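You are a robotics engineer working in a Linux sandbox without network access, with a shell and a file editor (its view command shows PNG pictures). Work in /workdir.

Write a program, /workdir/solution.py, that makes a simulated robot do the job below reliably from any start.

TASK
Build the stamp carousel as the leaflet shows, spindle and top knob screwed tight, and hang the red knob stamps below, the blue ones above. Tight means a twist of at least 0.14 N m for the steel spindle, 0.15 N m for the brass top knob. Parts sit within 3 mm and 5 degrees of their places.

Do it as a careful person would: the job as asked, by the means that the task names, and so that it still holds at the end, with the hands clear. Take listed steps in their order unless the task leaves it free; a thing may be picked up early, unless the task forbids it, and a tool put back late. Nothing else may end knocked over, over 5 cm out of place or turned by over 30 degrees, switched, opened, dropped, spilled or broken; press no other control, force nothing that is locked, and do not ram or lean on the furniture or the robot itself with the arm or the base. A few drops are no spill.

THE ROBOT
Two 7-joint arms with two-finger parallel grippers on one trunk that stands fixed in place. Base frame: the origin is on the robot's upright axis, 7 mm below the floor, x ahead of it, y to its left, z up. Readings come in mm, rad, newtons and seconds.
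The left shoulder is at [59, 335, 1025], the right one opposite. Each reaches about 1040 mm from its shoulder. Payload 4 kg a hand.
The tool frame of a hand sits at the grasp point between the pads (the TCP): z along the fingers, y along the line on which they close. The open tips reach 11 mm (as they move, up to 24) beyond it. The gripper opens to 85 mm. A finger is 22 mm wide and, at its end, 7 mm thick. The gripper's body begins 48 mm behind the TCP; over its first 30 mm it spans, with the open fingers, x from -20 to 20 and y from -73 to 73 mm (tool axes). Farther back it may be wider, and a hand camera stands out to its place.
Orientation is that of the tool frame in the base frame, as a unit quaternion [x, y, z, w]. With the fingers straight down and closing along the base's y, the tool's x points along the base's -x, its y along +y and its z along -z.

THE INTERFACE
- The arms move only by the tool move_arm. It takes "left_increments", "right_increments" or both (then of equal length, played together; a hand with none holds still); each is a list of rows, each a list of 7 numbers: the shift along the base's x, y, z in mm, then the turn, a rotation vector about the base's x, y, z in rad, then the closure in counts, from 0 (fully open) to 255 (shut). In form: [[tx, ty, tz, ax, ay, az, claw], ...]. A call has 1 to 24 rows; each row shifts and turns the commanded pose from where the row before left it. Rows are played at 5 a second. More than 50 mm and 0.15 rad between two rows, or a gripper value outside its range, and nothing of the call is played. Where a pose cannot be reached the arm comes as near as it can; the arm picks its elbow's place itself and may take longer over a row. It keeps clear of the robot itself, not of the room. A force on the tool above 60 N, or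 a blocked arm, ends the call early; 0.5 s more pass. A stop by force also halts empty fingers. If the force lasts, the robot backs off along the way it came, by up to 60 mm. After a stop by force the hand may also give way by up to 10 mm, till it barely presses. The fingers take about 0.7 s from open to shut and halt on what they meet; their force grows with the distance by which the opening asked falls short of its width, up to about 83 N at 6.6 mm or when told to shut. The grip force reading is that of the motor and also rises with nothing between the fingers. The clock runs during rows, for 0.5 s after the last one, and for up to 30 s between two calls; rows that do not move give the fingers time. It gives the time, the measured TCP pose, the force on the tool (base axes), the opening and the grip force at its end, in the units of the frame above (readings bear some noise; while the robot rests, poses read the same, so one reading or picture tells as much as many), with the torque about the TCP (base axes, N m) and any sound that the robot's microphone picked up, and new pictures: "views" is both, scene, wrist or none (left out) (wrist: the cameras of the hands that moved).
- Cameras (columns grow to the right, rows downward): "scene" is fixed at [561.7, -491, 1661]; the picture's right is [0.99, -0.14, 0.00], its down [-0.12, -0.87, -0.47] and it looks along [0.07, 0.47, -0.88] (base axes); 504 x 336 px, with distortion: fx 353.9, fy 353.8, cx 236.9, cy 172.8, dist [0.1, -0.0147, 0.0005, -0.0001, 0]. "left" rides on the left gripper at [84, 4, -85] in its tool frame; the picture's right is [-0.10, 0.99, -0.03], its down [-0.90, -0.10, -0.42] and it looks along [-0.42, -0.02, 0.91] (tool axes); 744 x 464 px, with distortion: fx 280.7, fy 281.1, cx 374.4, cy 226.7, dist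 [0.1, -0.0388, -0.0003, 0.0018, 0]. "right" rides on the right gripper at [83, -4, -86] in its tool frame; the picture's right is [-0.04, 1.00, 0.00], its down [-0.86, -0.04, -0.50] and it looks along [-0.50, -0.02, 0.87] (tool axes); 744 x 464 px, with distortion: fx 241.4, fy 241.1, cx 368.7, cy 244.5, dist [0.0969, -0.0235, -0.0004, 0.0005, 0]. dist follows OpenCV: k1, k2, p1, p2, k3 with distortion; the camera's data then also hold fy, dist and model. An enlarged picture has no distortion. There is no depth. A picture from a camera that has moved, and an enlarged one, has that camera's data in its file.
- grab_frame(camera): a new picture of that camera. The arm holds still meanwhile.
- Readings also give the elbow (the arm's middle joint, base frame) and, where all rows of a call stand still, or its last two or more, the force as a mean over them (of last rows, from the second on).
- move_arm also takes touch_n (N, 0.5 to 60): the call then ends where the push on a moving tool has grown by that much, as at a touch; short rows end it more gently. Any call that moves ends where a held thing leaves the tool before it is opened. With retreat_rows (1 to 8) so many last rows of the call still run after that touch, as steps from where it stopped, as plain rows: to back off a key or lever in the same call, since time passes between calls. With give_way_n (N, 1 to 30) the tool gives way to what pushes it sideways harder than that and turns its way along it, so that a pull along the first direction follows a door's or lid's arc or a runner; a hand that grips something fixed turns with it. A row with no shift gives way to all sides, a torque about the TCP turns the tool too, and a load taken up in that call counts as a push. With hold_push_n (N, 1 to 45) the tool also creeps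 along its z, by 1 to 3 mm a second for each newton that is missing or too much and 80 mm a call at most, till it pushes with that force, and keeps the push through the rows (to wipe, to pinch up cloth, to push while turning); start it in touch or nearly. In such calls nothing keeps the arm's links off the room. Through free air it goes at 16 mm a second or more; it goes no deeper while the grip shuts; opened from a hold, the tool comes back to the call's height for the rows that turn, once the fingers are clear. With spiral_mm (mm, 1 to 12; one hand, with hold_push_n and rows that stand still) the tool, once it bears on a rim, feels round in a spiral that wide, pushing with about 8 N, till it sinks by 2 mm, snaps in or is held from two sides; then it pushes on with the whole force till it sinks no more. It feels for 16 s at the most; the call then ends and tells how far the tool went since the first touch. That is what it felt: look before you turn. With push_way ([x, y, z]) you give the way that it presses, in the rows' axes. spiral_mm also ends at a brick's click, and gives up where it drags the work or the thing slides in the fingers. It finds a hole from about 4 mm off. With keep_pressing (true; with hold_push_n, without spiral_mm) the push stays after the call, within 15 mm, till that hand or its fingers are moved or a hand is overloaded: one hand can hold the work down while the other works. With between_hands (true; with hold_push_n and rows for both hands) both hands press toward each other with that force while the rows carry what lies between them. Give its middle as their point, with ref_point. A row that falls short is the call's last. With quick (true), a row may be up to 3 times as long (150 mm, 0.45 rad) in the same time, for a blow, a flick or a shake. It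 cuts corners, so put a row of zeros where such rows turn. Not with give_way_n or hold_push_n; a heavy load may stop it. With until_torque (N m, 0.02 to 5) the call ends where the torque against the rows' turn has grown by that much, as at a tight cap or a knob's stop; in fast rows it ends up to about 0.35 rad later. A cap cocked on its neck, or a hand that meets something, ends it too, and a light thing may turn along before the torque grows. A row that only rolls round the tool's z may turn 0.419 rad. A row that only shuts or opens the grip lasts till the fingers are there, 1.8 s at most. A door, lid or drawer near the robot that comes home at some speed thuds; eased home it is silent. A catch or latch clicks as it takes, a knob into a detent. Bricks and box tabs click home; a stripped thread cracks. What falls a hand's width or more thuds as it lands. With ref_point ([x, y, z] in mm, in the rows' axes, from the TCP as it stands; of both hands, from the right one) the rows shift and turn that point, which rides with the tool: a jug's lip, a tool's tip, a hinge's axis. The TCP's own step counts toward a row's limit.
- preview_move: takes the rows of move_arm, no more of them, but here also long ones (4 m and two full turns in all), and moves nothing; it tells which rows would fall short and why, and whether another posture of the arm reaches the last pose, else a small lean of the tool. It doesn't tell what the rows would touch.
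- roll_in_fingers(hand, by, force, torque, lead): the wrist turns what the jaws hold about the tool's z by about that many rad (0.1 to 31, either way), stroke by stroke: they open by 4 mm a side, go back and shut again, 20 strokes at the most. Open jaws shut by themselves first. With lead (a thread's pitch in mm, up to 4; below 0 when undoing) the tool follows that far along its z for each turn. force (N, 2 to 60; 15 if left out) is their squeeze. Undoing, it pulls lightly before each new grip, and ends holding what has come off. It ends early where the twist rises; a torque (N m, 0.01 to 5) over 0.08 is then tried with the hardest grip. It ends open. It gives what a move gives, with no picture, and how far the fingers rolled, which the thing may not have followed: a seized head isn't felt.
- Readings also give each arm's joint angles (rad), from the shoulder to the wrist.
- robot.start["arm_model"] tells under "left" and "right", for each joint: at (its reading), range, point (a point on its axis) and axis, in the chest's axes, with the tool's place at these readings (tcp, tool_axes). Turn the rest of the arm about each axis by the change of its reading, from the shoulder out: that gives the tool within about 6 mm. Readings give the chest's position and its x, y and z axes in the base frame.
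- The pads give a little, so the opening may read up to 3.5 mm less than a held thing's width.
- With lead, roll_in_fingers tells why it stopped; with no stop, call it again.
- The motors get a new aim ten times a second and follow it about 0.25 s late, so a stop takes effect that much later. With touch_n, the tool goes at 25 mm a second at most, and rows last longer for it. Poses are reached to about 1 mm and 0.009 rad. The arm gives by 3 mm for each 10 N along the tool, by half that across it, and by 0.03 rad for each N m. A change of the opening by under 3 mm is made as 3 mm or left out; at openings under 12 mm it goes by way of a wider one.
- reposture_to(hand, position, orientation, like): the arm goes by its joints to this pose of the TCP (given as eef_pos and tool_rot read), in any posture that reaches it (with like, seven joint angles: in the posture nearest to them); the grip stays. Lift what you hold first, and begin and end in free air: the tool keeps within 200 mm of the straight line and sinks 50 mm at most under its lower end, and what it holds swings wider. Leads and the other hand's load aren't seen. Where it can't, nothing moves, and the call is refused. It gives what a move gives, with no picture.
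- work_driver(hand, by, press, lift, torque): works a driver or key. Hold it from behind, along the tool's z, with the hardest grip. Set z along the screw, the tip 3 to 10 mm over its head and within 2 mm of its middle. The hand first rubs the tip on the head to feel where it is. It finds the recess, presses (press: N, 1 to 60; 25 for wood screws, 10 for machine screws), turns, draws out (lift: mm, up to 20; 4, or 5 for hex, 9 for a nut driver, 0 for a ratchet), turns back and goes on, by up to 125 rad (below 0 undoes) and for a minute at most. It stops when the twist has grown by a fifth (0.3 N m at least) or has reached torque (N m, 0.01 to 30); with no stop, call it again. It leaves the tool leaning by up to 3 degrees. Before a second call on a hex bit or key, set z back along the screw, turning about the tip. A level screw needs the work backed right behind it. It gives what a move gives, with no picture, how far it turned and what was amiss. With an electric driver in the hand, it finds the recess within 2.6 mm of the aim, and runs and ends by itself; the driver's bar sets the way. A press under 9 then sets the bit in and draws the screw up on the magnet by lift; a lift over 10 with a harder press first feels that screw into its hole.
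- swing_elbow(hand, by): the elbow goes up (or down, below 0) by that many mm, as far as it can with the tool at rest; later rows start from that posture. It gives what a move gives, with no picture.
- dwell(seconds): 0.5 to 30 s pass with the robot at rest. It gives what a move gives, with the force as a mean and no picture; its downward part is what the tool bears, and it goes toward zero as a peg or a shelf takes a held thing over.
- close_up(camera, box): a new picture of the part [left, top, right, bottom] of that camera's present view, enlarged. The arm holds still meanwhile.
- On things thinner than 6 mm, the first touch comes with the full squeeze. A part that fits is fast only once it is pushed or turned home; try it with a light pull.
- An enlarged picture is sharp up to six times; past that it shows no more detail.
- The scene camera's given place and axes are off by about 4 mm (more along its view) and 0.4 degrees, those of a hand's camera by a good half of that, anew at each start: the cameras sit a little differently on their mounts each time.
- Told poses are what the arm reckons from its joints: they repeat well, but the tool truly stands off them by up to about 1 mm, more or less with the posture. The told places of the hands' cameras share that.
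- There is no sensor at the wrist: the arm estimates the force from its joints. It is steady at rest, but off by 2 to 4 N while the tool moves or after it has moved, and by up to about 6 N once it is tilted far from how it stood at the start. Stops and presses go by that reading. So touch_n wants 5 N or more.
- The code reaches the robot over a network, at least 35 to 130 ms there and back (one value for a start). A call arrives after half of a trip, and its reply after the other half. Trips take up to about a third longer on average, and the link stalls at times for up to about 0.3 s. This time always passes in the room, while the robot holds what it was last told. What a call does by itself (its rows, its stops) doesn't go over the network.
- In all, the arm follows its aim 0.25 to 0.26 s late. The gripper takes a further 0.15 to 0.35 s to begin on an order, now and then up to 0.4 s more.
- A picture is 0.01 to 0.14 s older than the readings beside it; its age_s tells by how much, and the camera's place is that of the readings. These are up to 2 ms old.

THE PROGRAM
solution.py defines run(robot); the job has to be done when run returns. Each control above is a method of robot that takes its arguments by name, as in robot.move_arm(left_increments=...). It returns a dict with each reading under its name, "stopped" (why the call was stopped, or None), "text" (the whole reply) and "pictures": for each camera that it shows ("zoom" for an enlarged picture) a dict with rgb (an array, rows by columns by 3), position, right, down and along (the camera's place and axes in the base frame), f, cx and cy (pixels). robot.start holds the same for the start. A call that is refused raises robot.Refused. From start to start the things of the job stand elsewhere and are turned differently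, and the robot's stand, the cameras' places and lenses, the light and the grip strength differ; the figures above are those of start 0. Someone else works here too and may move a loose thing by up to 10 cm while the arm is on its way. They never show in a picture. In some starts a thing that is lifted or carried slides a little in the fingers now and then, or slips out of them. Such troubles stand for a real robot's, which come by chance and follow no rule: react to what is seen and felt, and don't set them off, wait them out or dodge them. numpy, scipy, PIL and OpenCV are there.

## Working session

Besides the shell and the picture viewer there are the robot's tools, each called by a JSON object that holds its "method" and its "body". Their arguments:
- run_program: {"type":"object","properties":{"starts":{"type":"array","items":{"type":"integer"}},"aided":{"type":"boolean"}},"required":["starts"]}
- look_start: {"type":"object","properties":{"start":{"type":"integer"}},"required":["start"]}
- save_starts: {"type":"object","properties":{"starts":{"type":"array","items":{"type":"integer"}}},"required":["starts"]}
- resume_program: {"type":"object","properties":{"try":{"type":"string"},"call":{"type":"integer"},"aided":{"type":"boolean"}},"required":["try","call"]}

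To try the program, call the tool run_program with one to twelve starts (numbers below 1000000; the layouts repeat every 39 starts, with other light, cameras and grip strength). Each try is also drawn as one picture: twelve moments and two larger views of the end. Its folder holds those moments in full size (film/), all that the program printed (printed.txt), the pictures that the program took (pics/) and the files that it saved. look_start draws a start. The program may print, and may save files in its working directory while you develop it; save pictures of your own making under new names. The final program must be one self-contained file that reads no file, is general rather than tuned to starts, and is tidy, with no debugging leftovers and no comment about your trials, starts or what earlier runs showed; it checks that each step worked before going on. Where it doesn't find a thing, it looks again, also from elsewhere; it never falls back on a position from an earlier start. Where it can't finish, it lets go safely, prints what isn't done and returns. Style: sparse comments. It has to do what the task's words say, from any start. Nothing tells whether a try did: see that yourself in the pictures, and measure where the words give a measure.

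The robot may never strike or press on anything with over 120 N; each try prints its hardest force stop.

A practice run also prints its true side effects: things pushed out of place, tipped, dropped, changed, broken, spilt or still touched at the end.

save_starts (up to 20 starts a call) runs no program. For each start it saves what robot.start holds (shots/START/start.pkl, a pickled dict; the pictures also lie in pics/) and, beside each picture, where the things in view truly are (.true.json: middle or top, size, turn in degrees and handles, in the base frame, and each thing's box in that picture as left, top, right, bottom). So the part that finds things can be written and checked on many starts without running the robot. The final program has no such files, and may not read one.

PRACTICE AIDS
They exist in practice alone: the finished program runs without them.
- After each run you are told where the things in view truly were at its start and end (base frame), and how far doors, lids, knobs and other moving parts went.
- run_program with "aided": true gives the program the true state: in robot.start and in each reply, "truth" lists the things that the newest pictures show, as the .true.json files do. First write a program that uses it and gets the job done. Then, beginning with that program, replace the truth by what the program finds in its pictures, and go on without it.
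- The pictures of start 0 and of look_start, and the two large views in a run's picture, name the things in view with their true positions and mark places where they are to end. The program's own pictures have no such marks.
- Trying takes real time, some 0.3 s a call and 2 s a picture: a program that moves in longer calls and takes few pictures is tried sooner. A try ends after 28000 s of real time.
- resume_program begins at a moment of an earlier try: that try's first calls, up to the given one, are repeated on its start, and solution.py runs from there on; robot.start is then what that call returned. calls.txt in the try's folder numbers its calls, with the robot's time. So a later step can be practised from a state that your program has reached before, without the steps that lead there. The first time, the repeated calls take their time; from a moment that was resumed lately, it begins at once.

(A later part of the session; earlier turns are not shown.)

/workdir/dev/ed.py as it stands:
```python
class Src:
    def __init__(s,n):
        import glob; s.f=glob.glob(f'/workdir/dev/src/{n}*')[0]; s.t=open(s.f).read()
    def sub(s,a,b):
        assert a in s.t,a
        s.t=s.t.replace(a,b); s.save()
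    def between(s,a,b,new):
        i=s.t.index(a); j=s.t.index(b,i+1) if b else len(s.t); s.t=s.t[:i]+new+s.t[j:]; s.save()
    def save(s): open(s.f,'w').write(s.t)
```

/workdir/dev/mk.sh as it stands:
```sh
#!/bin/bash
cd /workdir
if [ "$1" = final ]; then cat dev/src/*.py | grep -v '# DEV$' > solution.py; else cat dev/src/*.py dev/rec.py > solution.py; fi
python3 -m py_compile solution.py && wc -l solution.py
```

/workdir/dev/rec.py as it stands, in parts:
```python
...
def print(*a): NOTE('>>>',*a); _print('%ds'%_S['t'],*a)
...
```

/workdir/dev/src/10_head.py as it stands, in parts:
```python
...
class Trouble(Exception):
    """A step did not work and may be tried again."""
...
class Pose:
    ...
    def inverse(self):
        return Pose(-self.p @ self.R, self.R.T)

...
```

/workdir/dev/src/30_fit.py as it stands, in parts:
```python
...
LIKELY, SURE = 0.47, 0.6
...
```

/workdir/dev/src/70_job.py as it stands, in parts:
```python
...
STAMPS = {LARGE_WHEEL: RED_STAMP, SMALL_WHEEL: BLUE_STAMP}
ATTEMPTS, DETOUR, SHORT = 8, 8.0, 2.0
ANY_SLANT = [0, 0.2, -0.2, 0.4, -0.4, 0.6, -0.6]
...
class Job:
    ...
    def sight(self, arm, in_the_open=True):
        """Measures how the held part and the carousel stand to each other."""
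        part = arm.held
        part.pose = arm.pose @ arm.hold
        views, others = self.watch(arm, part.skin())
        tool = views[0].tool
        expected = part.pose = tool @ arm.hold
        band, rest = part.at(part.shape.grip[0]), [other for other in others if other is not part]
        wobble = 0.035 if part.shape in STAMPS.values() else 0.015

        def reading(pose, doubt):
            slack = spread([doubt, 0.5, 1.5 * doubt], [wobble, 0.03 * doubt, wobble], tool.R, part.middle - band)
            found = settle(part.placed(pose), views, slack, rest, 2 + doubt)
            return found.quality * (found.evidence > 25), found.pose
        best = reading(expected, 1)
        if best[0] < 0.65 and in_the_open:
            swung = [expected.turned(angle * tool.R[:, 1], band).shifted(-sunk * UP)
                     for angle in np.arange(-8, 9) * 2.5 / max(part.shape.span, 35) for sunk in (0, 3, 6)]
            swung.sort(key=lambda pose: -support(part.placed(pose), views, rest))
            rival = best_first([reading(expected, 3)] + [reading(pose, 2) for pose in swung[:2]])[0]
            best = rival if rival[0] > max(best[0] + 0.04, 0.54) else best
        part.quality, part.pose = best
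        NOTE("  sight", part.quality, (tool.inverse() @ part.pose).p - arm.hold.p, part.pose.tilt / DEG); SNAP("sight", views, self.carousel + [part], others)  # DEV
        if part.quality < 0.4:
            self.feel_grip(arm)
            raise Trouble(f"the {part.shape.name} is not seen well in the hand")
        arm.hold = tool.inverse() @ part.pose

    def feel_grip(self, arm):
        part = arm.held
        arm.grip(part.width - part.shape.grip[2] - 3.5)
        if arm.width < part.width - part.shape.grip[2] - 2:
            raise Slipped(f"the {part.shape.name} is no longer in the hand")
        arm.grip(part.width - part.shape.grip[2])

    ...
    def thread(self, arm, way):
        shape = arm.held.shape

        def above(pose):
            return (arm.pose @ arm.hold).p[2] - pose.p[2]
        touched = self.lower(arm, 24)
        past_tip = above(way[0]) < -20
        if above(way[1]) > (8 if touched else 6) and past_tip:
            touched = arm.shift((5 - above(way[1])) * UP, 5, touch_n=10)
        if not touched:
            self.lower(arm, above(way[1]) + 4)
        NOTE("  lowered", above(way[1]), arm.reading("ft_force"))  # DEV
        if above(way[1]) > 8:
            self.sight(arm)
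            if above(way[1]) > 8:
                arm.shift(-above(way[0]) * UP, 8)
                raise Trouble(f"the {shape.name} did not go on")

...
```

```bash
cd /workdir && cat dev/src/50_arm.py dev/src/60_plan.py
```

```text
# ---------------------------------------------------------------- arms

YAWS = np.arange(24) * np.pi / 12
NARROW, WIDE = 14.0, 85.3
EASY_JOINTS = [0.0, 0.5, -0.7, 1.5, 0.3, 1.4]


def tool_pose(p, yaw, lean=np.zeros(3)):
    return Pose(p, turn(lean) @ turn(yaw * UP) @ DOWN)


def yaw_and_lean(pose):
    lean = swing(-UP, pose.axis)
    return bearing(-(turn(-lean) @ pose.R)[:, 0]), lean


def line(a, b, step=40.0, spin=0, bow=np.zeros(3)):
    """Poses from a to b; spin adds whole turns about the upright, bow bends the way."""
    (yaw_a, lean_a), (yaw_b, lean_b) = yaw_and_lean(a), yaw_and_lean(b)
    yaw, lean = wrap(yaw_b - yaw_a) + 2 * np.pi * spin, lean_b - lean_a
    count = int(max(norm(b.p - a.p + np.pi * bow) / step, (abs(yaw) + norm(lean)) / 0.14)) + 1
    return [tool_pose(a.p + t * (b.p - a.p) + np.sin(np.pi * t) * bow, yaw_a + t * yaw, lean_a + t * lean)
            for t in np.arange(1, count + 1) / count]


class Link:
    """The robot with its newest readings."""

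    def __init__(self, robot):
        self.robot, self.now = robot, dict(robot.start)

    def call(self, name, **arguments):
        try:
            reply = getattr(self.robot, name)(**arguments)
        except self.robot.Refused as refusal:
            raise OutOfReach(f"{name} was refused: {refusal}") from None
        self.now.update(reply)
        return reply


class Arm:
    def __init__(self, link, side):
        self.link, self.side = link, side
        self.sign = 1 if side == "left" else -1
        model = link.now["arm_model"][side]
        joints = np.array(model["point"])
        self.shoulder = joints[1] + link.now["chest position"]
        self.upper, self.fore = norm(joints[3] - joints[1]), norm(joints[5] - joints[3])
        self.palm = norm(joints[5] - model["tcp"])
        self.resume()
        self.mount = np.zeros(6)
        self.held = self.hold = self.perch = None
        self.bracket = self.pose.inverse() @ camera_pose(link.now["pictures"][side])
        self.lens = View(link.now["pictures"][side], self)

    def reading(self, name):
        return np.array(self.link.now[f"{self.side}_{name}"], float)

    @property
    def pose(self):
        return Pose(self.reading("eef_pos"), Rotation.from_quat(self.reading("tool_rot")).as_matrix())

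    @property
    def width(self):
        return float(self.reading("grip_width"))

    @staticmethod
    def counts(width):
        return int(np.clip(round((85.3 - width) * 2.97), 0, 255))

    def hand(self, gap=None):
        return Hand(self.pose, gap or self.width, self.bracket)

    def posture(self, pose):
        """Stretch, wrist bend and wrist roll at a pose, with the elbow up and a little out."""
        out = pose.p - self.palm * pose.axis - self.shoulder
        stretch = norm(out)
        out = out / stretch
        along = min((self.upper ** 2 - self.fore ** 2 + stretch ** 2) / (2 * stretch), self.upper)
        side = unit(np.array([-out[1], out[0], 0.0]))
        raised = 0.94 * unit(UP - out * out[2]) + 0.34 * self.sign * side
        fore = unit((stretch - along) * out - np.sqrt(self.upper ** 2 - along ** 2) * raised)
        x, y, z = fore @ pose.R
        bend = np.arccos(np.clip(z, -1, 1)) * np.sign((fore - z * pose.axis) @ (out + 0.5 * UP))
        return stretch, bend, np.arctan2(-y, x)

    def strain(self, pose):
        """Zero in an easy posture, one at a joint's end or with the wrist at the trunk."""
        stretch, bend, roll = self.posture(pose)
        wrist = pose.p - self.palm * pose.axis
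        return max(0.0, (stretch - 660) / 62, (320 - stretch) / 60, (0.7 - bend) / 0.45,
                   (bend - 1.6) / 0.36, (abs(roll) - 2.0) / 0.7, (270 - wrist[0]) / 80)

    def eased(self, pose, least, most):
        """The pose, leant so that the arm's stretch stays within these bounds."""
        out, stretch = unit((pose.p - self.shoulder) * [1, 1, 0]), self.posture(pose)[0]
        return pose.turned((stretch - np.clip(stretch, least, most)) / 270 * np.cross(out, UP))

    def sweep(self, a, b, step=40.0, bow=np.zeros(3)):
        """The line from a to b that keeps the wrist's roll within its range."""
        def last_roll(spin):
            rolls = np.unwrap([self.posture(pose)[2] for pose in [a] + line(a, b, 40, spin)[::3] + [b]])
            rolls += 2 * np.pi * round((self.sign * self.reading("joint angles")[6] - rolls[0]) / (2 * np.pi))
            return abs(rolls[-1])
        return line(a, b, step, min((0, -1, 1), key=last_roll), bow)

    def rows(self, path):
        return [[*map(float, b.p - a.p), *map(float, turn_vector(b.R @ a.R.T)), self.claw]
                for a, b in zip([self.aim] + path, path)]

    def can_follow(self, path):
        every = -(-len(path) // 23)
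        rows = self.rows(path[every - 1:-1:every] + path[-1:])
        reply = self.link.call("preview_move", **{f"{self.side}_increments": rows})
        return f"{self.side} hand would fall short" not in reply

    def follow(self, path, **options):
        """Plays a path. True if a stop that was asked for ended it."""
        for i in range(0, len(path), 24):
            piece = path[i:i + 24]
            reply = self.link.call("move_arm", **{f"{self.side}_increments": self.rows(piece)}, **options)
            why = reply["stopped"]
            if why:
                self.aim = self.pose if "measured" in why else Pose(self.pose.p, piece[-1].R)
                if "left the tool" in why:
                    raise Slipped("the part left the fingers")
                if "asked" in why:
                    return True
                self.aim = self.pose
                raise Trouble(why)
            self.aim = piece[-1]
        if "hold_push_n" in options:
            self.aim = self.aim.shifted(self.aim.axis * ((self.pose.p - self.aim.p) @ self.aim.axis))
        if norm(self.pose.p - self.aim.p) > 12:
            self.aim = self.pose
            raise OutOfReach("the arm fell short")
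        return False

    def go(self, pose, step=40.0, **options):
        return self.follow(line(self.aim, pose, step) + [pose], **options)

    def shift(self, by, step=40.0, **options):
        return self.go(self.aim.shifted(by), step, **options)

    def sweep_to(self, pose):
        self.follow(self.sweep(self.aim, pose, 45) + [pose] * 2)

    def resume(self):
        """Takes up where a call that moves by itself has left the hand."""
        self.aim, self.claw = self.pose, self.counts(self.width)

    def reposture(self, pose, roll=0.0):
        """Goes to a pose by the joints, ending in an easy posture; the hand must be in free air."""
        reply = self.link.call("reposture_to", hand=self.side, position=pose.p.tolist(),
                               orientation=Rotation.from_matrix(pose.R).as_quat().tolist(),
                               like=[*EASY_JOINTS, float(roll)])
        self.aim = pose if norm(self.pose.p - pose.p) < 3 else self.pose
        if "left the tool" in (reply["stopped"] or ""):
            raise Slipped("the part left the fingers")

    def unwind(self):
        joints = self.reading("joint angles")
        if joints[1] < 0 or abs(joints[0]) > 1.7 or abs(joints[2]) > 1.8:
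            NOTE("unwind", self.side, joints)  # DEV
            with contextlib.suppress(OutOfReach):
                self.reposture(self.aim, joints[6])
            NOTE("unwound", self.reading("joint angles"))  # DEV

    def grip(self, width):
        self.claw = self.counts(width)
        self.follow([self.aim] * 2)

    def roll(self, twist):
        """Screws in what is between the fingers by some turns, up to a twist. Returns the twist that it met."""
        reply = self.link.call("roll_in_fingers", hand=self.side, by=15, force=20, torque=twist, lead=1.0)
        self.resume()
        NOTE("  roll", reply.get("fingers rolled"), reply.get("strokes"), self.pose.p, self.width, reply["stopped"])  # DEV
        why = reply["stopped"] or ""
        slipping = re.search(r"at about ([\d.]+) N m", why)
        return float(slipping[1]) if slipping else twist * ("torque asked" in why)

    def twist_pressing(self, twist):
        """One stroke that presses down, lest the foot turn along. True if it meets the twist."""
        yaw = yaw_and_lean(self.aim)[0] + self.sign * self.reading("joint angles")[6]
        self.sweep_to(tool_pose(self.aim.p, yaw))
        self.grip(0)
        start = self.aim
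        tight = self.follow([start] * 4 + [start.turned(-angle * UP) for angle in np.linspace(0.04, 0.8, 20)],
                            hold_push_n=8, until_torque=twist)
        self.resume()
        return tight

    def look(self, points=None):
        """A picture from this hand's camera, enlarged round the points if some are given."""
        if points is not None:
            pixels = self.lens.moved_to(self.pose).project(points)
            size = np.array(self.lens.size, float)
            low, high = np.maximum(pixels.min(0), 0), np.minimum(pixels.max(0), size)
            part = max(((high - low) / size).max(), 1 / 6)
            if part < 0.85:
                corner = np.clip((low + high - part * size) / 2, 0, (1 - part) * size)
                frame = [int(v) for v in (*corner, *(corner + part * size))]
                return View(self.link.call("close_up", camera=self.side, box=frame)["pictures"]["zoom"], self)
        return View(self.link.call("grab_frame", camera=self.side)["pictures"][self.side], self)

    def viewpoint(self, position, points):
        """An easy pose at a position from which the camera shows the points."""
        hand, way = self.hand(NARROW), points.mean(0) - position

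        def cost(pose):
            view = self.lens.moved_to(pose, hand)
            aside = 1 - unit(points.mean(0) - view.pose.p) @ view.pose.axis
            return (4 * self.strain(pose) ** 2 + 3 * (1 - view.shows(points, 15).mean()) + aside
                    + 0.15 * abs(self.posture(pose)[2]) + 0.3 * (np.pi - pose.tilt))
        leans = [share * swing(-UP, unit(way)) - ahead * Y for share in (0, 0.3, 0.6) for ahead in (0, 0.2, 0.4)]
        return min((tool_pose(position, yaw, lean) for yaw in YAWS[::2] for lean in leans), key=cost)


# ---------------------------------------------------------------- planning

NEVER = 1000.0
STEEPEST = 1.15


class Planner:
    """Rates poses of an arm's hand among the things on the table, leaving out the part that it handles."""

    def __init__(self, job, arm, part=None, gap=None):
        self.bench, self.arm, self.part, self.whim = job.bench, arm, part, job.whim
        self.hand, self.other_hand = arm.hand(gap), job.other(arm).aim.p
        self.cloud, self.depth, self.wheels = job.bench.cloud(part), job.bench.depth(part), job.wheels

    def clearance(self, pose, hold=None, fingers=1.0):
        room = min(self.hand.distance(pose.to_local(self.cloud), fingers),
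                   self.bench.headroom(pose.to_world(self.hand.corners[2:].reshape(-1, 3)), self.depth).min())
        if hold:
            points, shape = (pose @ hold).to_local(self.cloud) / self.part.scale, self.part.shape
            outside = [norm(points[:, :2]) - shape.radius, abs(points[:, 2] - shape.height / 2) - shape.height / 2]
            room = min(room, np.hypot(*np.maximum(outside, 0)).min())
        return room

    def blind(self, pose):
        """The share of what lies between the fingers that a wheel hides from the hand's camera."""
        points, eye = pose.to_world(box([-8, 0, 8], [0], [10])), pose.to_world(self.arm.bracket.p)
        return max((wheel.hides(points, eye).mean() for wheel in self.wheels), default=0.0)

    def choose(self, options):
        """The cost of the best of some short lists of poses, and that list."""
        def effort(poses):
            strain = max(self.arm.strain(pose) for pose in poses)
            roll = self.arm.posture(poses[0])[2]
            crossing = max(0.0, -self.arm.sign * poses[0].p[1]) / 150
            whim = self.whim(self.arm) + self.whim(self.arm, round(roll))
            barred = strain > 1.18 or poses[0].tilt < np.pi - STEEPEST
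            return 3 * strain ** 2 + 0.05 * roll ** 2 + crossing ** 2 + whim + NEVER * barred
        best = NEVER, None
        for cost, poses in sorted(((effort(poses), poses) for poses in options), key=lambda pair: pair[0]):
            if cost >= best[0]:
                break
            room = min(self.clearance(pose, fingers=3.0) for pose in poses)
            cost += 6 * max(0.0, 1 - room / 16) ** 2 + NEVER * (room < 1.5) + 5 * max(map(self.blind, poses))
            if cost < best[0]:
                best = cost, poses
        return best

    def grasp(self, slant):
        """The best grasp of the part where it lies."""
        options, grip = [], grip_on(self.part, slant)
        for yaw in level_yaws(self.part.pose, grip.inverse()):
            pose = self.part.pose @ Pose(0 * UP, turn(yaw * UP)) @ grip
            pads = pose.to_world(self.hand.corners[0]) + 2 * pose.axis
            pose = pose.shifted(UP * max(0.0, (self.bench.ground(pads) + 1 - pads[:, 2]).max()))
            options.append([pose.shifted(-45 * pose.axis), pose.shifted(35 * UP), pose])
        return self.choose(options)

    def placing(self, hold, way, yaws=None):
        """The best way for the hand to take the part through some poses, turned as it likes about its axis."""
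        yaws = level_yaws(way[0], hold) if yaws is None else yaws
        return self.choose([[pose @ Pose(0 * UP, turn(yaw * UP)) @ hold.inverse() for pose in way] for yaw in yaws])

    def route(self, goal, stretch):
        """The lowest path to the goal that clears everything and, on the way, stretches the arm only so far."""
        arm, start = self.arm, self.arm.aim
        ends = np.array([arm.posture(pose)[0] for pose in (start, goal)])
        aside = np.cross(goal.p - start.p, UP)

        def eased(pose):
            leeway = 0.2 * norm(pose.p - [start.p, goal.p])
            return arm.eased(pose, min(330, *(ends + leeway)), max(stretch, *(ends - leeway)))

        def passable(pose, bowed):
            if bowed and (arm.strain(pose) > 1 or norm(pose.p - self.other_hand) < 280 or self.bench.off_mat(pose.p) > 30):
                return False
            return self.clearance(pose, arm.hold) > np.clip(norm(pose.p - goal.p) / 2, 3, 18)
        for height in min(start.p[2], goal.p[2]) + np.arange(0, 500, 20):
            a, b = (pose.shifted(max(0.0, height - pose.p[2]) * UP) for pose in (start, goal))
            for share in (0, 0.2, -0.2, 0.45, -0.45):
                across = arm.sweep(a, b, 20, share * aside)
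                if all(passable(eased(pose), share) for pose in across[::-4] + across):
                    path = [eased(pose) for pose in line(start, a) + arm.sweep(a, b, 40, share * aside) + line(b, goal, 30)]
                    return [pose for pair in itertools.pairwise([start] + path) for pose in line(*pair, 48)]
        raise OutOfReach("no free way was found")


def level_yaws(pose, hold):
    """The turns of a hand round a part's axis at which its two fingers are equally high."""
    if np.sin(pose.tilt) < 0.56:
        return YAWS
    return bearing(pose.R[2]) - bearing(hold.R[1]) + np.array([1, -1]) * np.pi / 2


def grip_on(part, slant):
    """The tool's pose in the frame of the part; a slant above 0 leans the part's top toward the camera."""
    height, reach, _ = part.shape.grip
    band = Pose(part.scale * height * UP, DOWN @ turn(slant * Y))
    return band.shifted((reach - finger_tip(part.width)) * band.axis)


def opening(part):
    return part.width + 14
```

```bash
cd /workdir && cat dev/src/20_view.py dev/src/30_fit.py dev/src/40_bench.py; cat dev/rec.py; cat dev/score.py
```

```text
# ---------------------------------------------------------------- pictures

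class View:
    """A picture from a hand's camera, placed by that arm's present estimate of the camera's mount."""

    def __init__(self, picture, arm):
        self.arm, self.rgb, self.gap = arm, picture["rgb"], arm.width
        self.size = self.rgb.shape[1::-1]
        self.focus = np.array([picture["f"], picture.get("fy", picture["f"])])
        self.middle = np.array([picture["cx"], picture["cy"]])
        self.dist = picture.get("dist", np.zeros(5))
        self.told = camera_pose(picture)
        self.tool = Pose(self.told.p - arm.pose.R @ arm.bracket.p, arm.pose.R)
        self.hand, self.error = Hand(self.tool, self.gap, arm.bracket), np.zeros(6)
        self.remount()

    def remount(self):
        shift, twist = (self.arm.mount + self.error).reshape(2, 3) @ self.tool.R.T
        self.pose = self.told.turned(twist).shifted(shift)
        self.hand.pose = self.tool.shifted(self.tool.R @ self.error[:3])

    def moved_to(self, tool, hand=None):
        view = copy.copy(self)
        view.tool, view.told, view.hand = tool, tool @ self.arm.bracket, hand or copy.copy(self.hand)
        view.remount()
        return view

    def project(self, points):
        x, y, z = np.moveaxis(self.pose.to_local(points), -1, 0)
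        x, y = x / np.maximum(z, 1.0), y / np.maximum(z, 1.0)
        k1, k2, p1, p2 = self.dist[:4]
        r2 = np.minimum(x * x + y * y, 3.2)
        gain = 1 + (k1 + k2 * r2) * r2 + 2 * np.clip(p1 * y + p2 * x, -0.01, 0.01)
        return np.stack([x * gain + p2 * r2, y * gain + p1 * r2], -1) * self.focus + self.middle

    def frames(self, points, margin=3):
        pixels = self.project(points)
        return ((pixels > margin) & (pixels < np.subtract(self.size, margin + 1))).all(-1)

    def shows(self, points, margin=3):
        shown = self.frames(points, margin)
        shown[shown] = ~self.hand.hides(points[shown], self.pose.p, count=10)
        return shown

    def normals(self, points, across):
        """The picture's directions across an outline, and how many pixels a millimetre makes there."""
        pixels = self.project(points)
        along = unit(self.project(points + np.cross(across, unit(points - self.pose.p))) - pixels)
        normals = along[:, ::-1] * [1, -1]
        return normals, abs(dot(self.project(points + across) - pixels, normals))

    def slopes(self):
        return [np.int16(4096 * image) for image in slopes(self.rgb)]

    def contrast(self, pixels, normals):
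        x, y = np.moveaxis(np.float32(pixels), -1, 0)
        dx, dy = (cv2.remap(image, x, y, cv2.INTER_LINEAR, borderMode=cv2.BORDER_REPLICATE) for image in self.slopes)
        return contrast(dx, dy, normals) / 4096

    def cues(self):
        """Coarse maps for searching, from 0 to 255: edges in eight directions, then the hues."""
        shrink = min(1.0, 300 / self.focus[0])
        rgb = cv2.resize(self.rgb, None, fx=shrink, fy=shrink, interpolation=cv2.INTER_AREA)
        dx, dy = slopes(cv2.medianBlur(rgb, 3))
        maps = [firmness(contrast(dx, dy, way)) for way in heading(np.arange(8) * np.pi / 8).astype(np.float32)]
        maps = [cv2.GaussianBlur(image, (0, 0), 0.8) for image in maps]
        r, g, b = cv2.split(cv2.GaussianBlur(rgb, (0, 0), 1).astype(np.float32) + 8)
        for value, weak, strong in [(1 - g / r, 0.35, 0.55), (1 - r / g, 0.08, 0.2), (1 - g / b, 0.12, 0.3),
                                    (1 - b / g, 0.3, 0.5), (np.maximum(r, g) + 4 * abs(g - b), 120, 70),
                                    (np.minimum(r, b), 80, 130)]:
            maps.append(np.clip((value - weak) / (strong - weak), 0, 1))
        return np.array([np.uint8(255 * image + 0.5) for image in maps]), shrink


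def camera_pose(picture):
    axes = np.column_stack([picture[key] for key in ("right", "down", "along")])
    return Pose(picture["position"], Rotation.from_matrix(axes).as_matrix())


def slopes(rgb):
    tones = cv2.GaussianBlur(np.sqrt(rgb.astype(np.float32) + 12), (0, 0), 0.7)
    return [cv2.Sobel(tones, cv2.CV_32F, dx, 1 - dx, scale=1 / 8) for dx in (1, 0)]


def contrast(dx, dy, normal):
    c, s = normal[..., :1], normal[..., 1:2]
    return np.maximum(norm(dx * c + dy * s) - norm(dy * c - dx * s), 0)


def firmness(strength):
    return strength ** 2 / (strength ** 2 + 0.3 ** 2)


# ---------------------------------------------------------------- fitting outlines

SIZE = "the common size of all parts"
LIKELY, SURE = 0.47, 0.6


def spread(shift, twist, axes=np.eye(3), lever=np.zeros(3)):
    """How far a pose may be off, as a matrix that scales six unit errors; lever leads from its pivot to its middle."""
    scales = np.kron(np.eye(2), axes) * np.r_[np.ones(3) * shift, np.ones(3) * twist]
    scales[:3, 3:] = np.cross(scales[3:, 3:].T, lever).T
    return scales


class Trace:
    """The contrast across a body's outline in one view, up to reach mm from it."""

    def __init__(self, body, view, reach, others):
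        self.body, self.view = body, view
        self.points, self.across = body.seen(view, others)
        if len(self.points):
            normals, zoom = view.normals(self.points, self.across)
            self.grain = 1 / np.median(zoom)
            self.reach, self.step = max(reach, 2.5 * self.grain), 0.6 * self.grain
            self.half = int(self.reach / self.step) + 1
            self.offsets = self.step * np.arange(-self.half, self.half + 1)
            pixels = view.project(self.points[:, None] + self.offsets[:, None] * self.across[:, None])
            self.strength = view.contrast(pixels, normals[:, None])

    def lever(self, thing):
        """How a small move of the thing shifts each point across the outline."""
        if thing is self.body:
            return np.hstack([self.across, np.cross(self.points - thing.middle, self.across)])
        if thing is self.view or thing is self.view.arm:
            axes = self.view.tool.R
            return -np.hstack([self.across @ axes, np.cross(self.points - self.view.pose.p, self.across) @ axes])
        if thing is SIZE and isinstance(self.body, Part):
            return dot(self.across, self.points - self.body.pose.p)[:, None]
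        return np.zeros((len(self.points), 1 if thing is SIZE else 6))

    def votes(self, shifts):
        index = np.clip(np.rint(shifts / self.step).astype(int) + self.half + 1, 0, 2 * self.half + 2)
        table = gaussian_filter1d(firmness(self.strength / 2), self.reach / self.step / 12, axis=1)
        return np.take_along_axis(np.pad(table, ((0, 0), (1, 1))), index, 1).sum(0)

    def matches(self):
        """For each point the offset of the likeliest edge and the trust in it."""
        before, here, after = self.strength[:, :-2], self.strength[:, 1:-1], self.strength[:, 2:]
        peak = (here > before) & (here >= after)
        offsets = self.offsets[1:-1] + peak * self.step * (after - before) / (4 * here - 2 * before - 2 * after + 1e-9)
        near = peak * np.exp(-2.5 * (offsets / self.reach) ** 2)
        best = np.arange(len(here)), (near * here / (here + 1.0)).argmax(1)
        return offsets[best], (near * firmness(here))[best]


def nudge(thing, by, bodies):
    if thing is SIZE:
        for part in bodies:
            if isinstance(part, Part):
                part.scale *= 1 + by[0]
    elif isinstance(thing, Part):
        thing.pose = thing.pose.turned(by[3:], thing.middle).shifted(by[:3])
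    elif isinstance(thing, View):
        thing.error = thing.error + by
    else:
        thing.mount = thing.mount + by


def fit(pairs, slack, reaches=(3, 2, 1.2, 0.8, 0.8), others=(), jump=None):
    """Moves the things in slack until the outlines of the (body, view) pairs lie on the pictures' edges.

    The thing named as jump is first tried at many places, to get past nearer wrong edges.
    """
    bodies = list(dict.fromkeys(body for body, _ in pairs))
    moved = {thing: np.zeros(len(scales)) for thing, scales in slack.items()}

    def trace(reach):
        for _, view in pairs:
            view.remount()
        return [t for t in (Trace(*pair, reach, others) for pair in pairs) if len(t.points)]

    def move(thing, by):
        moved[thing] += by
        nudge(thing, slack[thing] @ by, bodies)

    if jump is not None:
        tries = np.random.default_rng(0).normal(size=(6, 3000)) * np.linspace(0, 1.5, 3000) ** 0.5
        votes = sum(t.votes(t.lever(jump) @ slack[jump] @ tries) for t in trace(2 * reaches[0]))
        move(jump, tries[:, np.argmax(votes * (1 - 0.008 * dot(tries.T, tries.T)))])
    for reach in reaches:
        traces = trace(reach)
        if not traces:
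            break
        levers = np.vstack([np.hstack([t.lever(thing) @ slack[thing] for thing in slack]) for t in traces])
        offsets, trust = np.hstack([t.matches() for t in traces])
        noise = np.hstack([np.full(len(t.points), np.hypot(0.5 * t.grain, 0.2)) for t in traces])
        prior, step = np.hstack(list(moved.values())), np.zeros(levers.shape[1])
        for tolerance in (reach + noise, reach / 3 + noise, noise, noise):
            weights = trust / (2 * noise) ** 2 / (1 + ((offsets - levers @ step) / tolerance) ** 2)
            weighted = levers.T * weights
            step = np.linalg.solve(weighted @ levers + np.eye(len(step)), weighted @ offsets - prior)
        for thing, by in zip(slack, np.split(step, np.cumsum([len(scales) for scales in slack.values()]))):
            move(thing, by)
    traces = trace(1.2)
    for body in bodies:
        trust = np.hstack([[0.0] * 5] + [t.matches()[1] for t in traces if t.body is body])
        body.quality, body.evidence = trust.mean(), len(trust) - 5


def settle(part, views, slack, others=(), reach=3.0):
    fit([(part, view) for view in views], {part: slack}, (reach, reach / 2, 1.0, 0.8), others, jump=part)
    return part


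def likeness(part, views, shifts=np.zeros((1, 3)), edges=56):
    """How well the views bear out the part's outline and hue at each of the shifts."""
    total, weight = np.zeros(len(shifts)), 0.0
    for view in views:
        if not view.frames(np.array([part.pose.p, part.top]), -10).any():
            continue
        points, across = part.outline(view.pose.p, rough=True)
        some = np.linspace(0, len(points) - 1, edges).astype(int)
        points, across = points[some], across[some]
        layers = np.rint(bearing(view.normals(points, across)[0]) * 8 / np.pi).astype(int) % 8
        if part.shape.hue:
            ring = heading(np.arange(18.0))
            patch = part.at(part.shape.grip[0]) + 5 * ring @ view.pose.R.T
            if part.shape.slots:
                patch = part.at(PLATE) + 0.5 * part.shape.radius * ring
            points, layers = np.vstack([points, patch]), np.r_[layers, [part.shape.hue] * len(patch)]
        shown = view.shows(points)
        maps, shrink = view.cues
        pixels = ((view.project(points[shown] + shifts[:, None]) + 0.5) * shrink).astype(int)
        inside = np.clip(pixels, 0, np.subtract(maps.shape[:0:-1], 1))
        found = maps[layers[shown], inside[..., 1], inside[..., 0]] * (pixels == inside).all(-1)
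        total += found.sum(1) / 255 / len(points)
        weight += shown.mean()
    return total / (weight + 0.4)


def rating(part, views):
    """Of a part that has just been fitted: over SURE where it is plainly there."""
    if part.shape.hue and likeness(part, views, edges=0)[0] < 0.25:
        return 0.0
    return (part.quality + likeness(part, views)[0]) / 2


def support(part, views, others):
    traces = [Trace(part, view, 2, others) for view in views]
    return sum(t.matches()[1].sum() for t in traces if len(t.points))


def turns(wheel):
    pitch = 2 * np.pi / wheel.shape.slots
    return [wheel.pose.turned(angle * wheel.pose.axis) for angle in wrap(np.arange(0, pitch, 0.04), pitch)]


def find_slots(wheel, views, others):
    others = [other for other in others if other is not wheel]
    wheel.pose = max(turns(wheel), key=lambda pose: support(wheel.placed(pose), views, others))


# ---------------------------------------------------------------- what lies on the table

KIT = {LARGE_WHEEL: 1, SMALL_WHEEL: 1, RED_STAMP: 5, BLUE_STAMP: 4, SPINDLE: 1, KNOB: 1,
       BLACK_TUBE: 1, BRASS_TUBE: 1}
MAT = 7.7


def square(half, step):
    line = np.arange(-half, half + step / 2, step)
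    return box(line, line, [0])


def ground_plan(views, layer, points):
    """A hue's map on the points, one row for each view, NaN where that view does not show them."""
    rows = []
    for view in views:
        maps, shrink = view.cues
        pixels = np.clip(view.project(points) * shrink, 0, np.subtract(maps.shape[:0:-1], 1)).round().astype(int)
        shown = np.hstack([view.shows(some) for some in np.array_split(points, 8)])
        rows.append(np.where(shown, maps[layer, pixels[:, 1], pixels[:, 0]] / 255, np.nan))
    return np.ma.masked_invalid(rows)


def leaning(shape):
    return np.arctan(MAT / 1.4 / shape.radius) * heading(np.arange(8) * np.pi / 4)


def fallen(shape):
    """The attitudes in which a part that has fallen comes to rest, as turn vectors."""
    if shape.slots:
        return np.vstack([np.pi * X, (np.pi - np.arctan(19 / (shape.radius - 13))) * heading(np.arange(12) * np.pi / 6)])
    lying = (72 if shape is KNOB else 90) * DEG * heading(np.arange(24) * np.pi / 12)
    return np.vstack([lying, np.pi * X]) if shape is KNOB else lying


class Bench:
    """The mat and the parts, as last seen."""

    def __init__(self):
        self.parts, self.scale = [], 0.96

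    def find_mat(self, views, level=None):
        area = box(np.arange(120, 960, 4), np.arange(-640, 640, 4), [0])
        if level is None:
            level = min(range(700, 800, 4), key=lambda z: ground_plan(views, GREEN, area[::23] + z * UP).var(0).sum())
        green = ground_plan(views, GREEN, area + level * UP).mean(0).filled(0).reshape(-1, 320)
        self.bare = area[cv2.erode(green, np.ones((11, 11))).ravel() > 0.6][::29] + level * UP
        green = cv2.morphologyEx(np.uint8(green > 0.6), cv2.MORPH_OPEN, np.ones((5, 5)))
        count, labels, stats, _ = cv2.connectedComponentsWithStats(green)
        if count < 2 or stats[1:, -1].max() < 4000:
            raise Trouble("the mat was not found")
        cells = area[labels.ravel() == 1 + stats[1:, -1].argmax(), :2]
        middle, size, angle = cv2.minAreaRect(cells.astype(np.float32))
        yaw = wrap((angle + 90 * (size[0] > size[1])) * DEG, np.pi)
        self.mat, self.half = Pose([*middle, level], turn(yaw * UP)), np.sort(size) / 2

    def off_mat(self, points):
        return (abs(self.mat.to_local(points)[..., :2]) - self.half).max(-1)

    def ground(self, points):
        return self.mat.p[2] - MAT * self.scale * np.clip(0.5 + self.off_mat(points) / 10, 0, 1)

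    def resting(self, shape, spot, attitude):
        part = Part(shape, Pose(spot, turn(attitude)), self.scale)
        low = part.skin()[:, 2].min()
        return part.placed(part.pose.shifted([*(spot - part.middle)[:2], self.ground(spot) - low]))

    def room(self, spots):
        """The distance from spots on the table to the nearest known part."""
        room = np.full(len(spots), 1000.0)
        for part in self.parts:
            for height in stations(part.shape.height, 20) * part.shape.height:
                room = np.minimum(room, norm((spots - part.at(height))[:, :2]) - part.shape.radius * part.scale)
        return room

    def cloud(self, without):
        return np.vstack([part.skin() for part in self.parts if part is not without])

    def depth(self, part):
        """How far behind the mat's middle the leaflet may begin: behind the mat, and behind this part."""
        return max(self.half[0] + 40, self.mat.to_local(part.skin())[:, 0].max() + 12 if part else 0)

    def headroom(self, points, depth):
        """How far the points are above the table and before the leaning leaflet."""
        x, _, z = self.mat.to_local(points).T
        before = (depth - x) * np.sin(60 * DEG) + z * np.cos(60 * DEG)
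        return np.minimum(points[:, 2] - self.ground(points), np.where(z > 30, before, np.inf))

    def best_near(self, shape, views, spot, attitude, half):
        part = self.resting(shape, spot, attitude)
        shifts = square(half, 2.5)
        shifts[:, 2] = self.ground(spot + shifts) - self.ground(spot)
        scores = likeness(part, views, shifts) * (self.room(spot + shifts) > 4)
        return scores.max(), part.placed(part.pose.shifted(shifts[scores.argmax()]))

    def examine(self, part, views):
        """Fits a part and rates it."""
        settle(part, views, spread(2, [0.05, 0.05, 0]), self.parts, 4)
        if part.shape.slots:
            find_slots(part, views, self.parts)
        settle(part, views, spread(1.5, 0.03), self.parts)
        return rating(part, views) - 0.01 * part.pose.tilt, part

    def identify(self, part, views, thorough=False):
        """The best reading of what stands about where the part is."""
        readings = [self.examine(part, views)]
        if thorough or readings[0][0] < SURE or readings[0][1].pose.tilt > 4 * DEG:
            ways = [*fallen(part.shape)]
            if abs(self.off_mat(part.middle)) < part.shape.radius + 15 and part.shape.radius > 15:
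                ways += [*leaning(part.shape)]
            guesses = best_first(self.best_near(part.shape, views, part.middle, way, 20) for way in ways)
            readings += [self.examine(guess, views) for _, guess in guesses[:3]]
        return best_first(readings)[0]

    def search(self, shape, views, count, spots, ways):
        """Adds up to so many parts of a shape that stand on the tiles round the spots."""
        guesses = best_first(self.best_near(shape, views, spot, way, 25) for spot in spots for way in ways)
        tried, readings, found = [], [], []
        for score, guess in guesses:
            if score < 0.25 or len(tried) > count + 3 or sum(rated > SURE for rated, _ in readings) >= count:
                break
            if all(norm(guess.middle - spot) > 20 for spot in tried + [part.middle for _, part in readings]):
                tried.append(guess.middle)
                readings.append(self.identify(guess, views))
                TRACE(shape.name, score, *readings[-1])  # DEV
        for rated, part in best_first(readings):
            if rated > LIKELY and len(found) < count and self.room(part.middle[None])[0] > 4:
                found.append(part)
                self.parts.append(part)
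        return found

    def missing(self, shape):
        return KIT[shape] - sum(part.shape is shape for part in self.parts)

    def tiles(self, margin):
        xs, ys = (np.arange(-half, half + 25, 50) for half in self.half + margin)
        return self.mat.to_world(box(xs, ys, [0]))

    def find_foot(self, views):
        guesses = best_first(self.best_near(FOOT, views, spot, 0 * UP, 25) for spot in self.tiles(-50))[:6]
        for _, foot in guesses:
            fit([(foot, view) for view in views], {foot: spread(3, 0), SIZE: np.array([[0.03]])}, (8, 5, 3, 2),
                jump=foot)
        foot = max((foot for _, foot in guesses), key=lambda foot: foot.quality)
        if foot.quality < 0.4:
            raise Trouble("the foot was not found")
        self.foot, self.scale, self.parts = foot, foot.scale, [foot]
        self.find_mat(views, foot.pose.p[2])

    def take_stock(self, views, shapes=KIT, upright=True):
        for shape in filter(self.missing, shapes):
            self.search(shape, views, self.missing(shape), self.tiles(100), [0 * UP] if upright else fallen(shape)[::2])

    def calibrate(self, views, pad_views):
        """Fits parts, size and camera mounts together."""
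        slack = {SIZE: np.array([[0.02]]), **{part: spread(3, 0.03) for part in self.parts}}
        for view in views:
            slack.update({view: spread(0.4, 0.0007), view.arm: spread(1, 0.005)})
        pairs = [(Pads(view), view) for view in pad_views] + list(itertools.product(self.parts, views))
        fit(pairs, slack, (4, 3, 2, 1.5), self.parts)
        self.scale = self.foot.scale
        standing = [part for part in self.parts if self.off_mat(part.middle) < -8 and part.pose.tilt < 3 * DEG]
        self.mat.p[2] = np.median([part.pose.p[2] for part in standing])


def best_first(rated):
    return sorted(rated, key=lambda pair: -pair[0])




# ---- dev recorder
import pickle as _pk
class _Rec:
    def __init__(s,robot):
        s._r=robot; s.Refused=robot.Refused; s.start=robot.start; s._f=open('log.pkl','wb'); s._n=0; s._put('start',{},robot.start)
    def _put(s,name,kw,r):
        r=dict(r); r['pictures']={c:{**p,'rgb':cv2.imencode('.png',p['rgb'],[cv2.IMWRITE_PNG_COMPRESSION,1])[1]} for c,p in r.get('pictures',{}).items()}
        _pk.dump((name,kw,r),s._f); s._f.flush()
    def __getattr__(s,name):
        def f(**kw):
            r=getattr(s._r,name)(**kw); s._n+=1; s._put(name,kw,r)
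            _S['n']=s._n; _S['t']=r.get('time_s',_S['t'])
            if r.get('stopped'): NOTE('     !',name,r['stopped'][:70])
            for k in r:
                if 'sound' in k or 'short' in k or 'heard' in k: NOTE('     !',k,str(r[k])[:300])
            return r
        return f
_run=run
def run(robot):
    _run(_Rec(robot))

_S={'n':0,'t':0,'f':open('notes.txt','w')}
def _fmt(a):
    if isinstance(a,(float,np.floating)): return '%.3g'%a if abs(a)<1 else '%.1f'%a
    if isinstance(a,np.ndarray): return '['+' '.join('%.1f'%v for v in a.ravel())+']'
    if isinstance(a,(list,tuple)): return '('+' '.join(map(_fmt,a))+')'
    return str(a)
def NOTE(*a): _S['f'].write('%d %ds '%(_S['n'],_S['t'])+' '.join(map(_fmt,a))+'\n'); _S['f'].flush()
_print=print
def print(*a): NOTE('>>>',*a); _print('%ds'%_S['t'],*a)
def TRACE(name,score,rated,p):
    if rated>.4: NOTE('      cand',name,score,rated,p.middle,p.pose.tilt/DEG)
def SNAP(name,views,parts,others=None):
    ims=[]
    for v in views:
        im=np.zeros((464,744,3),np.uint8); a=(255*(v.rgb[:464,:744,::-1]/255.)**.8).astype(np.uint8); im[:a.shape[0],:a.shape[1]]=a
        for p in parts:
            for u in v.project(p.seen(v,others or parts)[0]): cv2.circle(im,(int(u[0]*8),int(u[1]*8)),6,(255,0,255),-1,cv2.LINE_AA,3)
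        ims.append(im)
    cv2.imwrite('s%04d_%s.jpg'%(_S['n'],name),np.hstack(ims),[cv2.IMWRITE_JPEG_QUALITY,88])
# end state of aided runs from the last truths
import sys; sys.path.insert(0,'/workdir/dev')
from logs import *; import numpy as np
for name in sys.argv[1:]:
    name=name.split('/')[-1]; L=load(name); T=[]
    for n,k,r in [x for x in L if x[0] in('close_up','grab_frame')][:-5:-1]:
        for t in r.get('truth',[]):
            if 'centre' in t and not any(o['name']==t['name'] and np.linalg.norm(np.subtract(o['centre'],t['centre']))<8 for o in T): T.append(t)
    g=lambda w:[t for t in T if w in t['name']]
    try:
        f=g('foot')[0]; s=g('large')[0]['size'][0]/156; c=np.array(f['centre'][:2]); z=f['foot_top_z'][0]; out=[]
        for w,h in (('spindle',24),('brass sp',42),('large',94),('black',118),('small',180),('top knob',205)):
            t=g(w); out.append('%.1f'%(t[0]['foot_top_z'][0]-z-h*s) if t else '-')
        for w,r in (('red',62),('blue',41)): out.append(w+' '+' '.join('%.1f'%(np.linalg.norm(t['centre'][:2]-c)-r*s) for t in g(w+' knob')))
        print(name,'z',' '.join(out),'tilt',max(t['tilt'] for t in T if np.linalg.norm(t['centre'][:2]-c)<80),'yaw',(g('small')[0]['yaw']-g('large')[0]['yaw']+9)%18-9)
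    except IndexError: print(name,'incomplete')
```

```bash
cd /workdir && cp -r dev/src dev/src_bak20 && cat > /tmp/e1.py <<'EOF'
import sys; sys.path.insert(0,'/workdir/dev')
from ed import Src
s=Src('70')
s.sub('''        if part.quality < 0.4:
            self.feel_grip(arm)
            raise Trouble(f"the {part.shape.name} is not seen well in the hand")
        arm.hold = tool.inverse() @ part.pose
''','''        if part.quality < (0.4 if in_the_open else LIKELY):
            part.pose = expected
            self.feel_grip(arm)
            if in_the_open:
                raise Trouble(f"the {part.shape.name} is not seen well in the hand")
        arm.hold = tool.inverse() @ part.pose
''')
s.sub('''        if above(way[1]) > (8 if touched else 6) and past_tip:''','''        if above(way[1]) > (PROUD if touched else 6) and past_tip:''')
s.sub('''        if above(way[1]) > 8:
            self.sight(arm)
            if above(way[1]) > 8:
''','''        if above(way[1]) > PROUD:
            self.sight(arm)
            if above(way[1]) > PROUD:
''')
s.sub('ATTEMPTS, DETOUR, SHORT = 8, 8.0, 2.0','ATTEMPTS, DETOUR, SHORT, PROUD = 8, 8.0, 2.0, 9.0')
EOF
python3 /tmp/e1.py && dev/mk.sh && grep -h "lowered" -B3 runs/020_*/notes.txt | grep -A3 -E "pick (spindle|knob)" | head -5; for d in runs/020_* runs/019_*; do echo -n "$d "; grep -E "lowered" $d/notes.txt | awk '{printf "%s ", $4}'; echo; done
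```

```text
1857 solution.py
runs/020_start22 5.7 0.0547 0.231 1.6 1.1 6.0 
runs/020_start23 5.1 0.665 -0.293 -0.0458 -1.0 6.5 
runs/020_start25 0.509 4.6 1.8 0.1 -1.3 5.6 
runs/020_start26 5.6 1.0 -0.454 0.158 -1.7 4.9 
runs/020_start27 5.2 1.3 0.497 -0.221 -0.187 6.3 
runs/020_start28 6.4 0.971 -0.0371 79.4 -0.0524 -0.852 6.4 
runs/020_start29 4.5 0.54 -0.414 -0.878 -0.527 5.7 
runs/020_start31 4.9 1.3 -0.365 1.0 -0.358 6.2 
runs/020_start33 3.3 0.794 0.543 -0.134 -0.575 6.7 
runs/020_start37 5.2 0.142 -0.846 0.533 -0.877 5.2 
runs/020_start38 8.4 7.3 -0.818 -1.1 0.369 -1.6 7.9 
runs/019_start13 7.5 0.946 0.0424 79.6 0.029 -0.881 7.4 
runs/019_start15 4.5 0.923 0.723 0.156 -1.3 5.3 
runs/019_start16 5.3 1.1 0.482 -0.25 -0.812 5.2 
runs/019_start18 5.6 0.0787 -0.342 -0.579 -1.4 6.7 
runs/019_start20 6.3 0.995 -0.269 81.8 0.471 -0.83 6.7 
runs/019_start21 4.8 0.59 104.9 -0.54 -0.657 -1.8 4.3 
runs/019_start22 5.1 0.96 0.268 
runs/019_start36 6.4 1.5 -0.819 -0.205 -1.2 5.6 
runs/019_start4 5.3 1.1 0.45 0.0806 -0.427 7.8 
runs/019_start8 6.0 0.394 -0.631 -0.361 -0.928 7.1 
```

```bash
cd /workdir && cat dev/src/*.py | grep -v '# DEV$' > /tmp/fin.py && awk 'length>120{print FILENAME": "FNR": "length": "$0}' /tmp/fin.py; python3 -m pyflakes /tmp/fin.py 2>&1 | head; python3 -m pycodestyle --max-line-length=120 /tmp/fin.py 2>&1 | head -20; python3 - <<'EOF'
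import ast,re
src=open('/tmp/fin.py').read()
t=ast.parse(src)
names=set()
for n in ast.walk(t):
    if isinstance(n,(ast.FunctionDef,ast.ClassDef)): names.add(n.name)
    if isinstance(n,ast.Name) and isinstance(n.ctx,ast.Store): names.add(n.id)
    if isinstance(n,ast.Attribute) and isinstance(n.ctx,ast.Store): names.add(n.attr)
    if isinstance(n,ast.arg): names.add(n.arg)
    if isinstance(n,ast.alias): names.add(n.asname or n.name)
for n in sorted(names):
    if len(re.findall(r'\b'+n+r'\b',src))<2: print('once',n)
# unused locals
for f in ast.walk(t):
    if isinstance(f,ast.FunctionDef):
        st={n.id for n in ast.walk(f) if isinstance(n,ast.Name) and isinstance(n.ctx,ast.Store)}|{a.arg for a in f.args.args}
        ld={n.id for n in ast.walk(f) if isinstance(n,ast.Name) and isinstance(n.ctx,ast.Load)}
        if st-ld-{'_','self'}: print(f.name,st-ld-{'_','self'})
EOF
grep -n -B3 -A2 '^# ------' /tmp/fin.py | cut -c1-80 | head -70; python3 --version
```

```text
/tmp/fin.py: 638: 121:         return np.vstack([np.pi * X, (np.pi - np.arctan(19 / (shape.radius - 13))) * heading(np.arange(12) * np.pi / 6)])
/tmp/fin.py: 1065: 123:             if bowed and (arm.strain(pose) > 1 or norm(pose.p - self.other_hand) < 280 or self.bench.off_mat(pose.p) > 30):
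/tmp/fin.py: 1073: 124:                     path = [eased(pose) for pose in line(start, a) + arm.sweep(a, b, 40, share * aside) + line(b, goal, 30)]
/tmp/fin.py: 1420: 121:         arm.follow(line(arm.aim, lifted.shifted(overhung * outward), 5) + [lifted.shifted(overhung * outward + 16 * UP)])
/tmp/fin.py: 1443: 122:         plans = [planner.placing(arm.hold, [bench.resting(part.shape, spot, way).pose]) for spot in spots for way in ways]
/tmp/fin.py: 1517: 122:         """Cost, arm and slant of the best grasp of a part that is only to be moved; a tube may be taken by either end."""
python3.13: No module named pyflakes
python3.13: No module named pycodestyle
once __matmul__
once run
seen {'others'}
hang {'part'}
36-    """The arm cannot go that way."""
37-
38-
39:# ---------------------------------------------------------------- geometry
40-
41-def norm(v):
--
116-def box(xs, ys, zs):
117-    return np.array(list(itertools.product(xs, ys, zs)), float)
118-
119:# ---------------------------------------------------------------- shapes
120-
121-def stations(length, spacing):
--
349-        return points, unit(np.cross(points - view.pose.p, tangents))
350-
351-
352:# ---------------------------------------------------------------- pictures
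353-
354-class View:
--
444-    return strength ** 2 / (strength ** 2 + 0.3 ** 2)
445-
446-
447:# ---------------------------------------------------------------- fitting o
448-
449-SIZE = "the common size of all parts"
--
605-    wheel.pose = max(turns(wheel), key=lambda pose: support(wheel.placed(pos
606-
607-
608:# ---------------------------------------------------------------- what lies
609-
610-KIT = {LARGE_WHEEL: 1, SMALL_WHEEL: 1, RED_STAMP: 5, BLUE_STAMP: 4, SPINDLE:
--
774-
775-
776-
777:# ---------------------------------------------------------------- arms
778-
779-YAWS = np.arange(24) * np.pi / 12
--
989-        return min((tool_pose(position, yaw, lean) for yaw in YAWS[::2] for 
990-
991-
992:# ---------------------------------------------------------------- planning
993-
994-NEVER = 1000.0
--
1093-    return part.width + 14
1094-
1095-
1096:# ---------------------------------------------------------------- the job
1097-
1098-SEAT = {SPINDLE: 24, BRASS_TUBE: 42, LARGE_WHEEL: 94, BLACK_TUBE: 118, SMAL
Python 3.13.15
```

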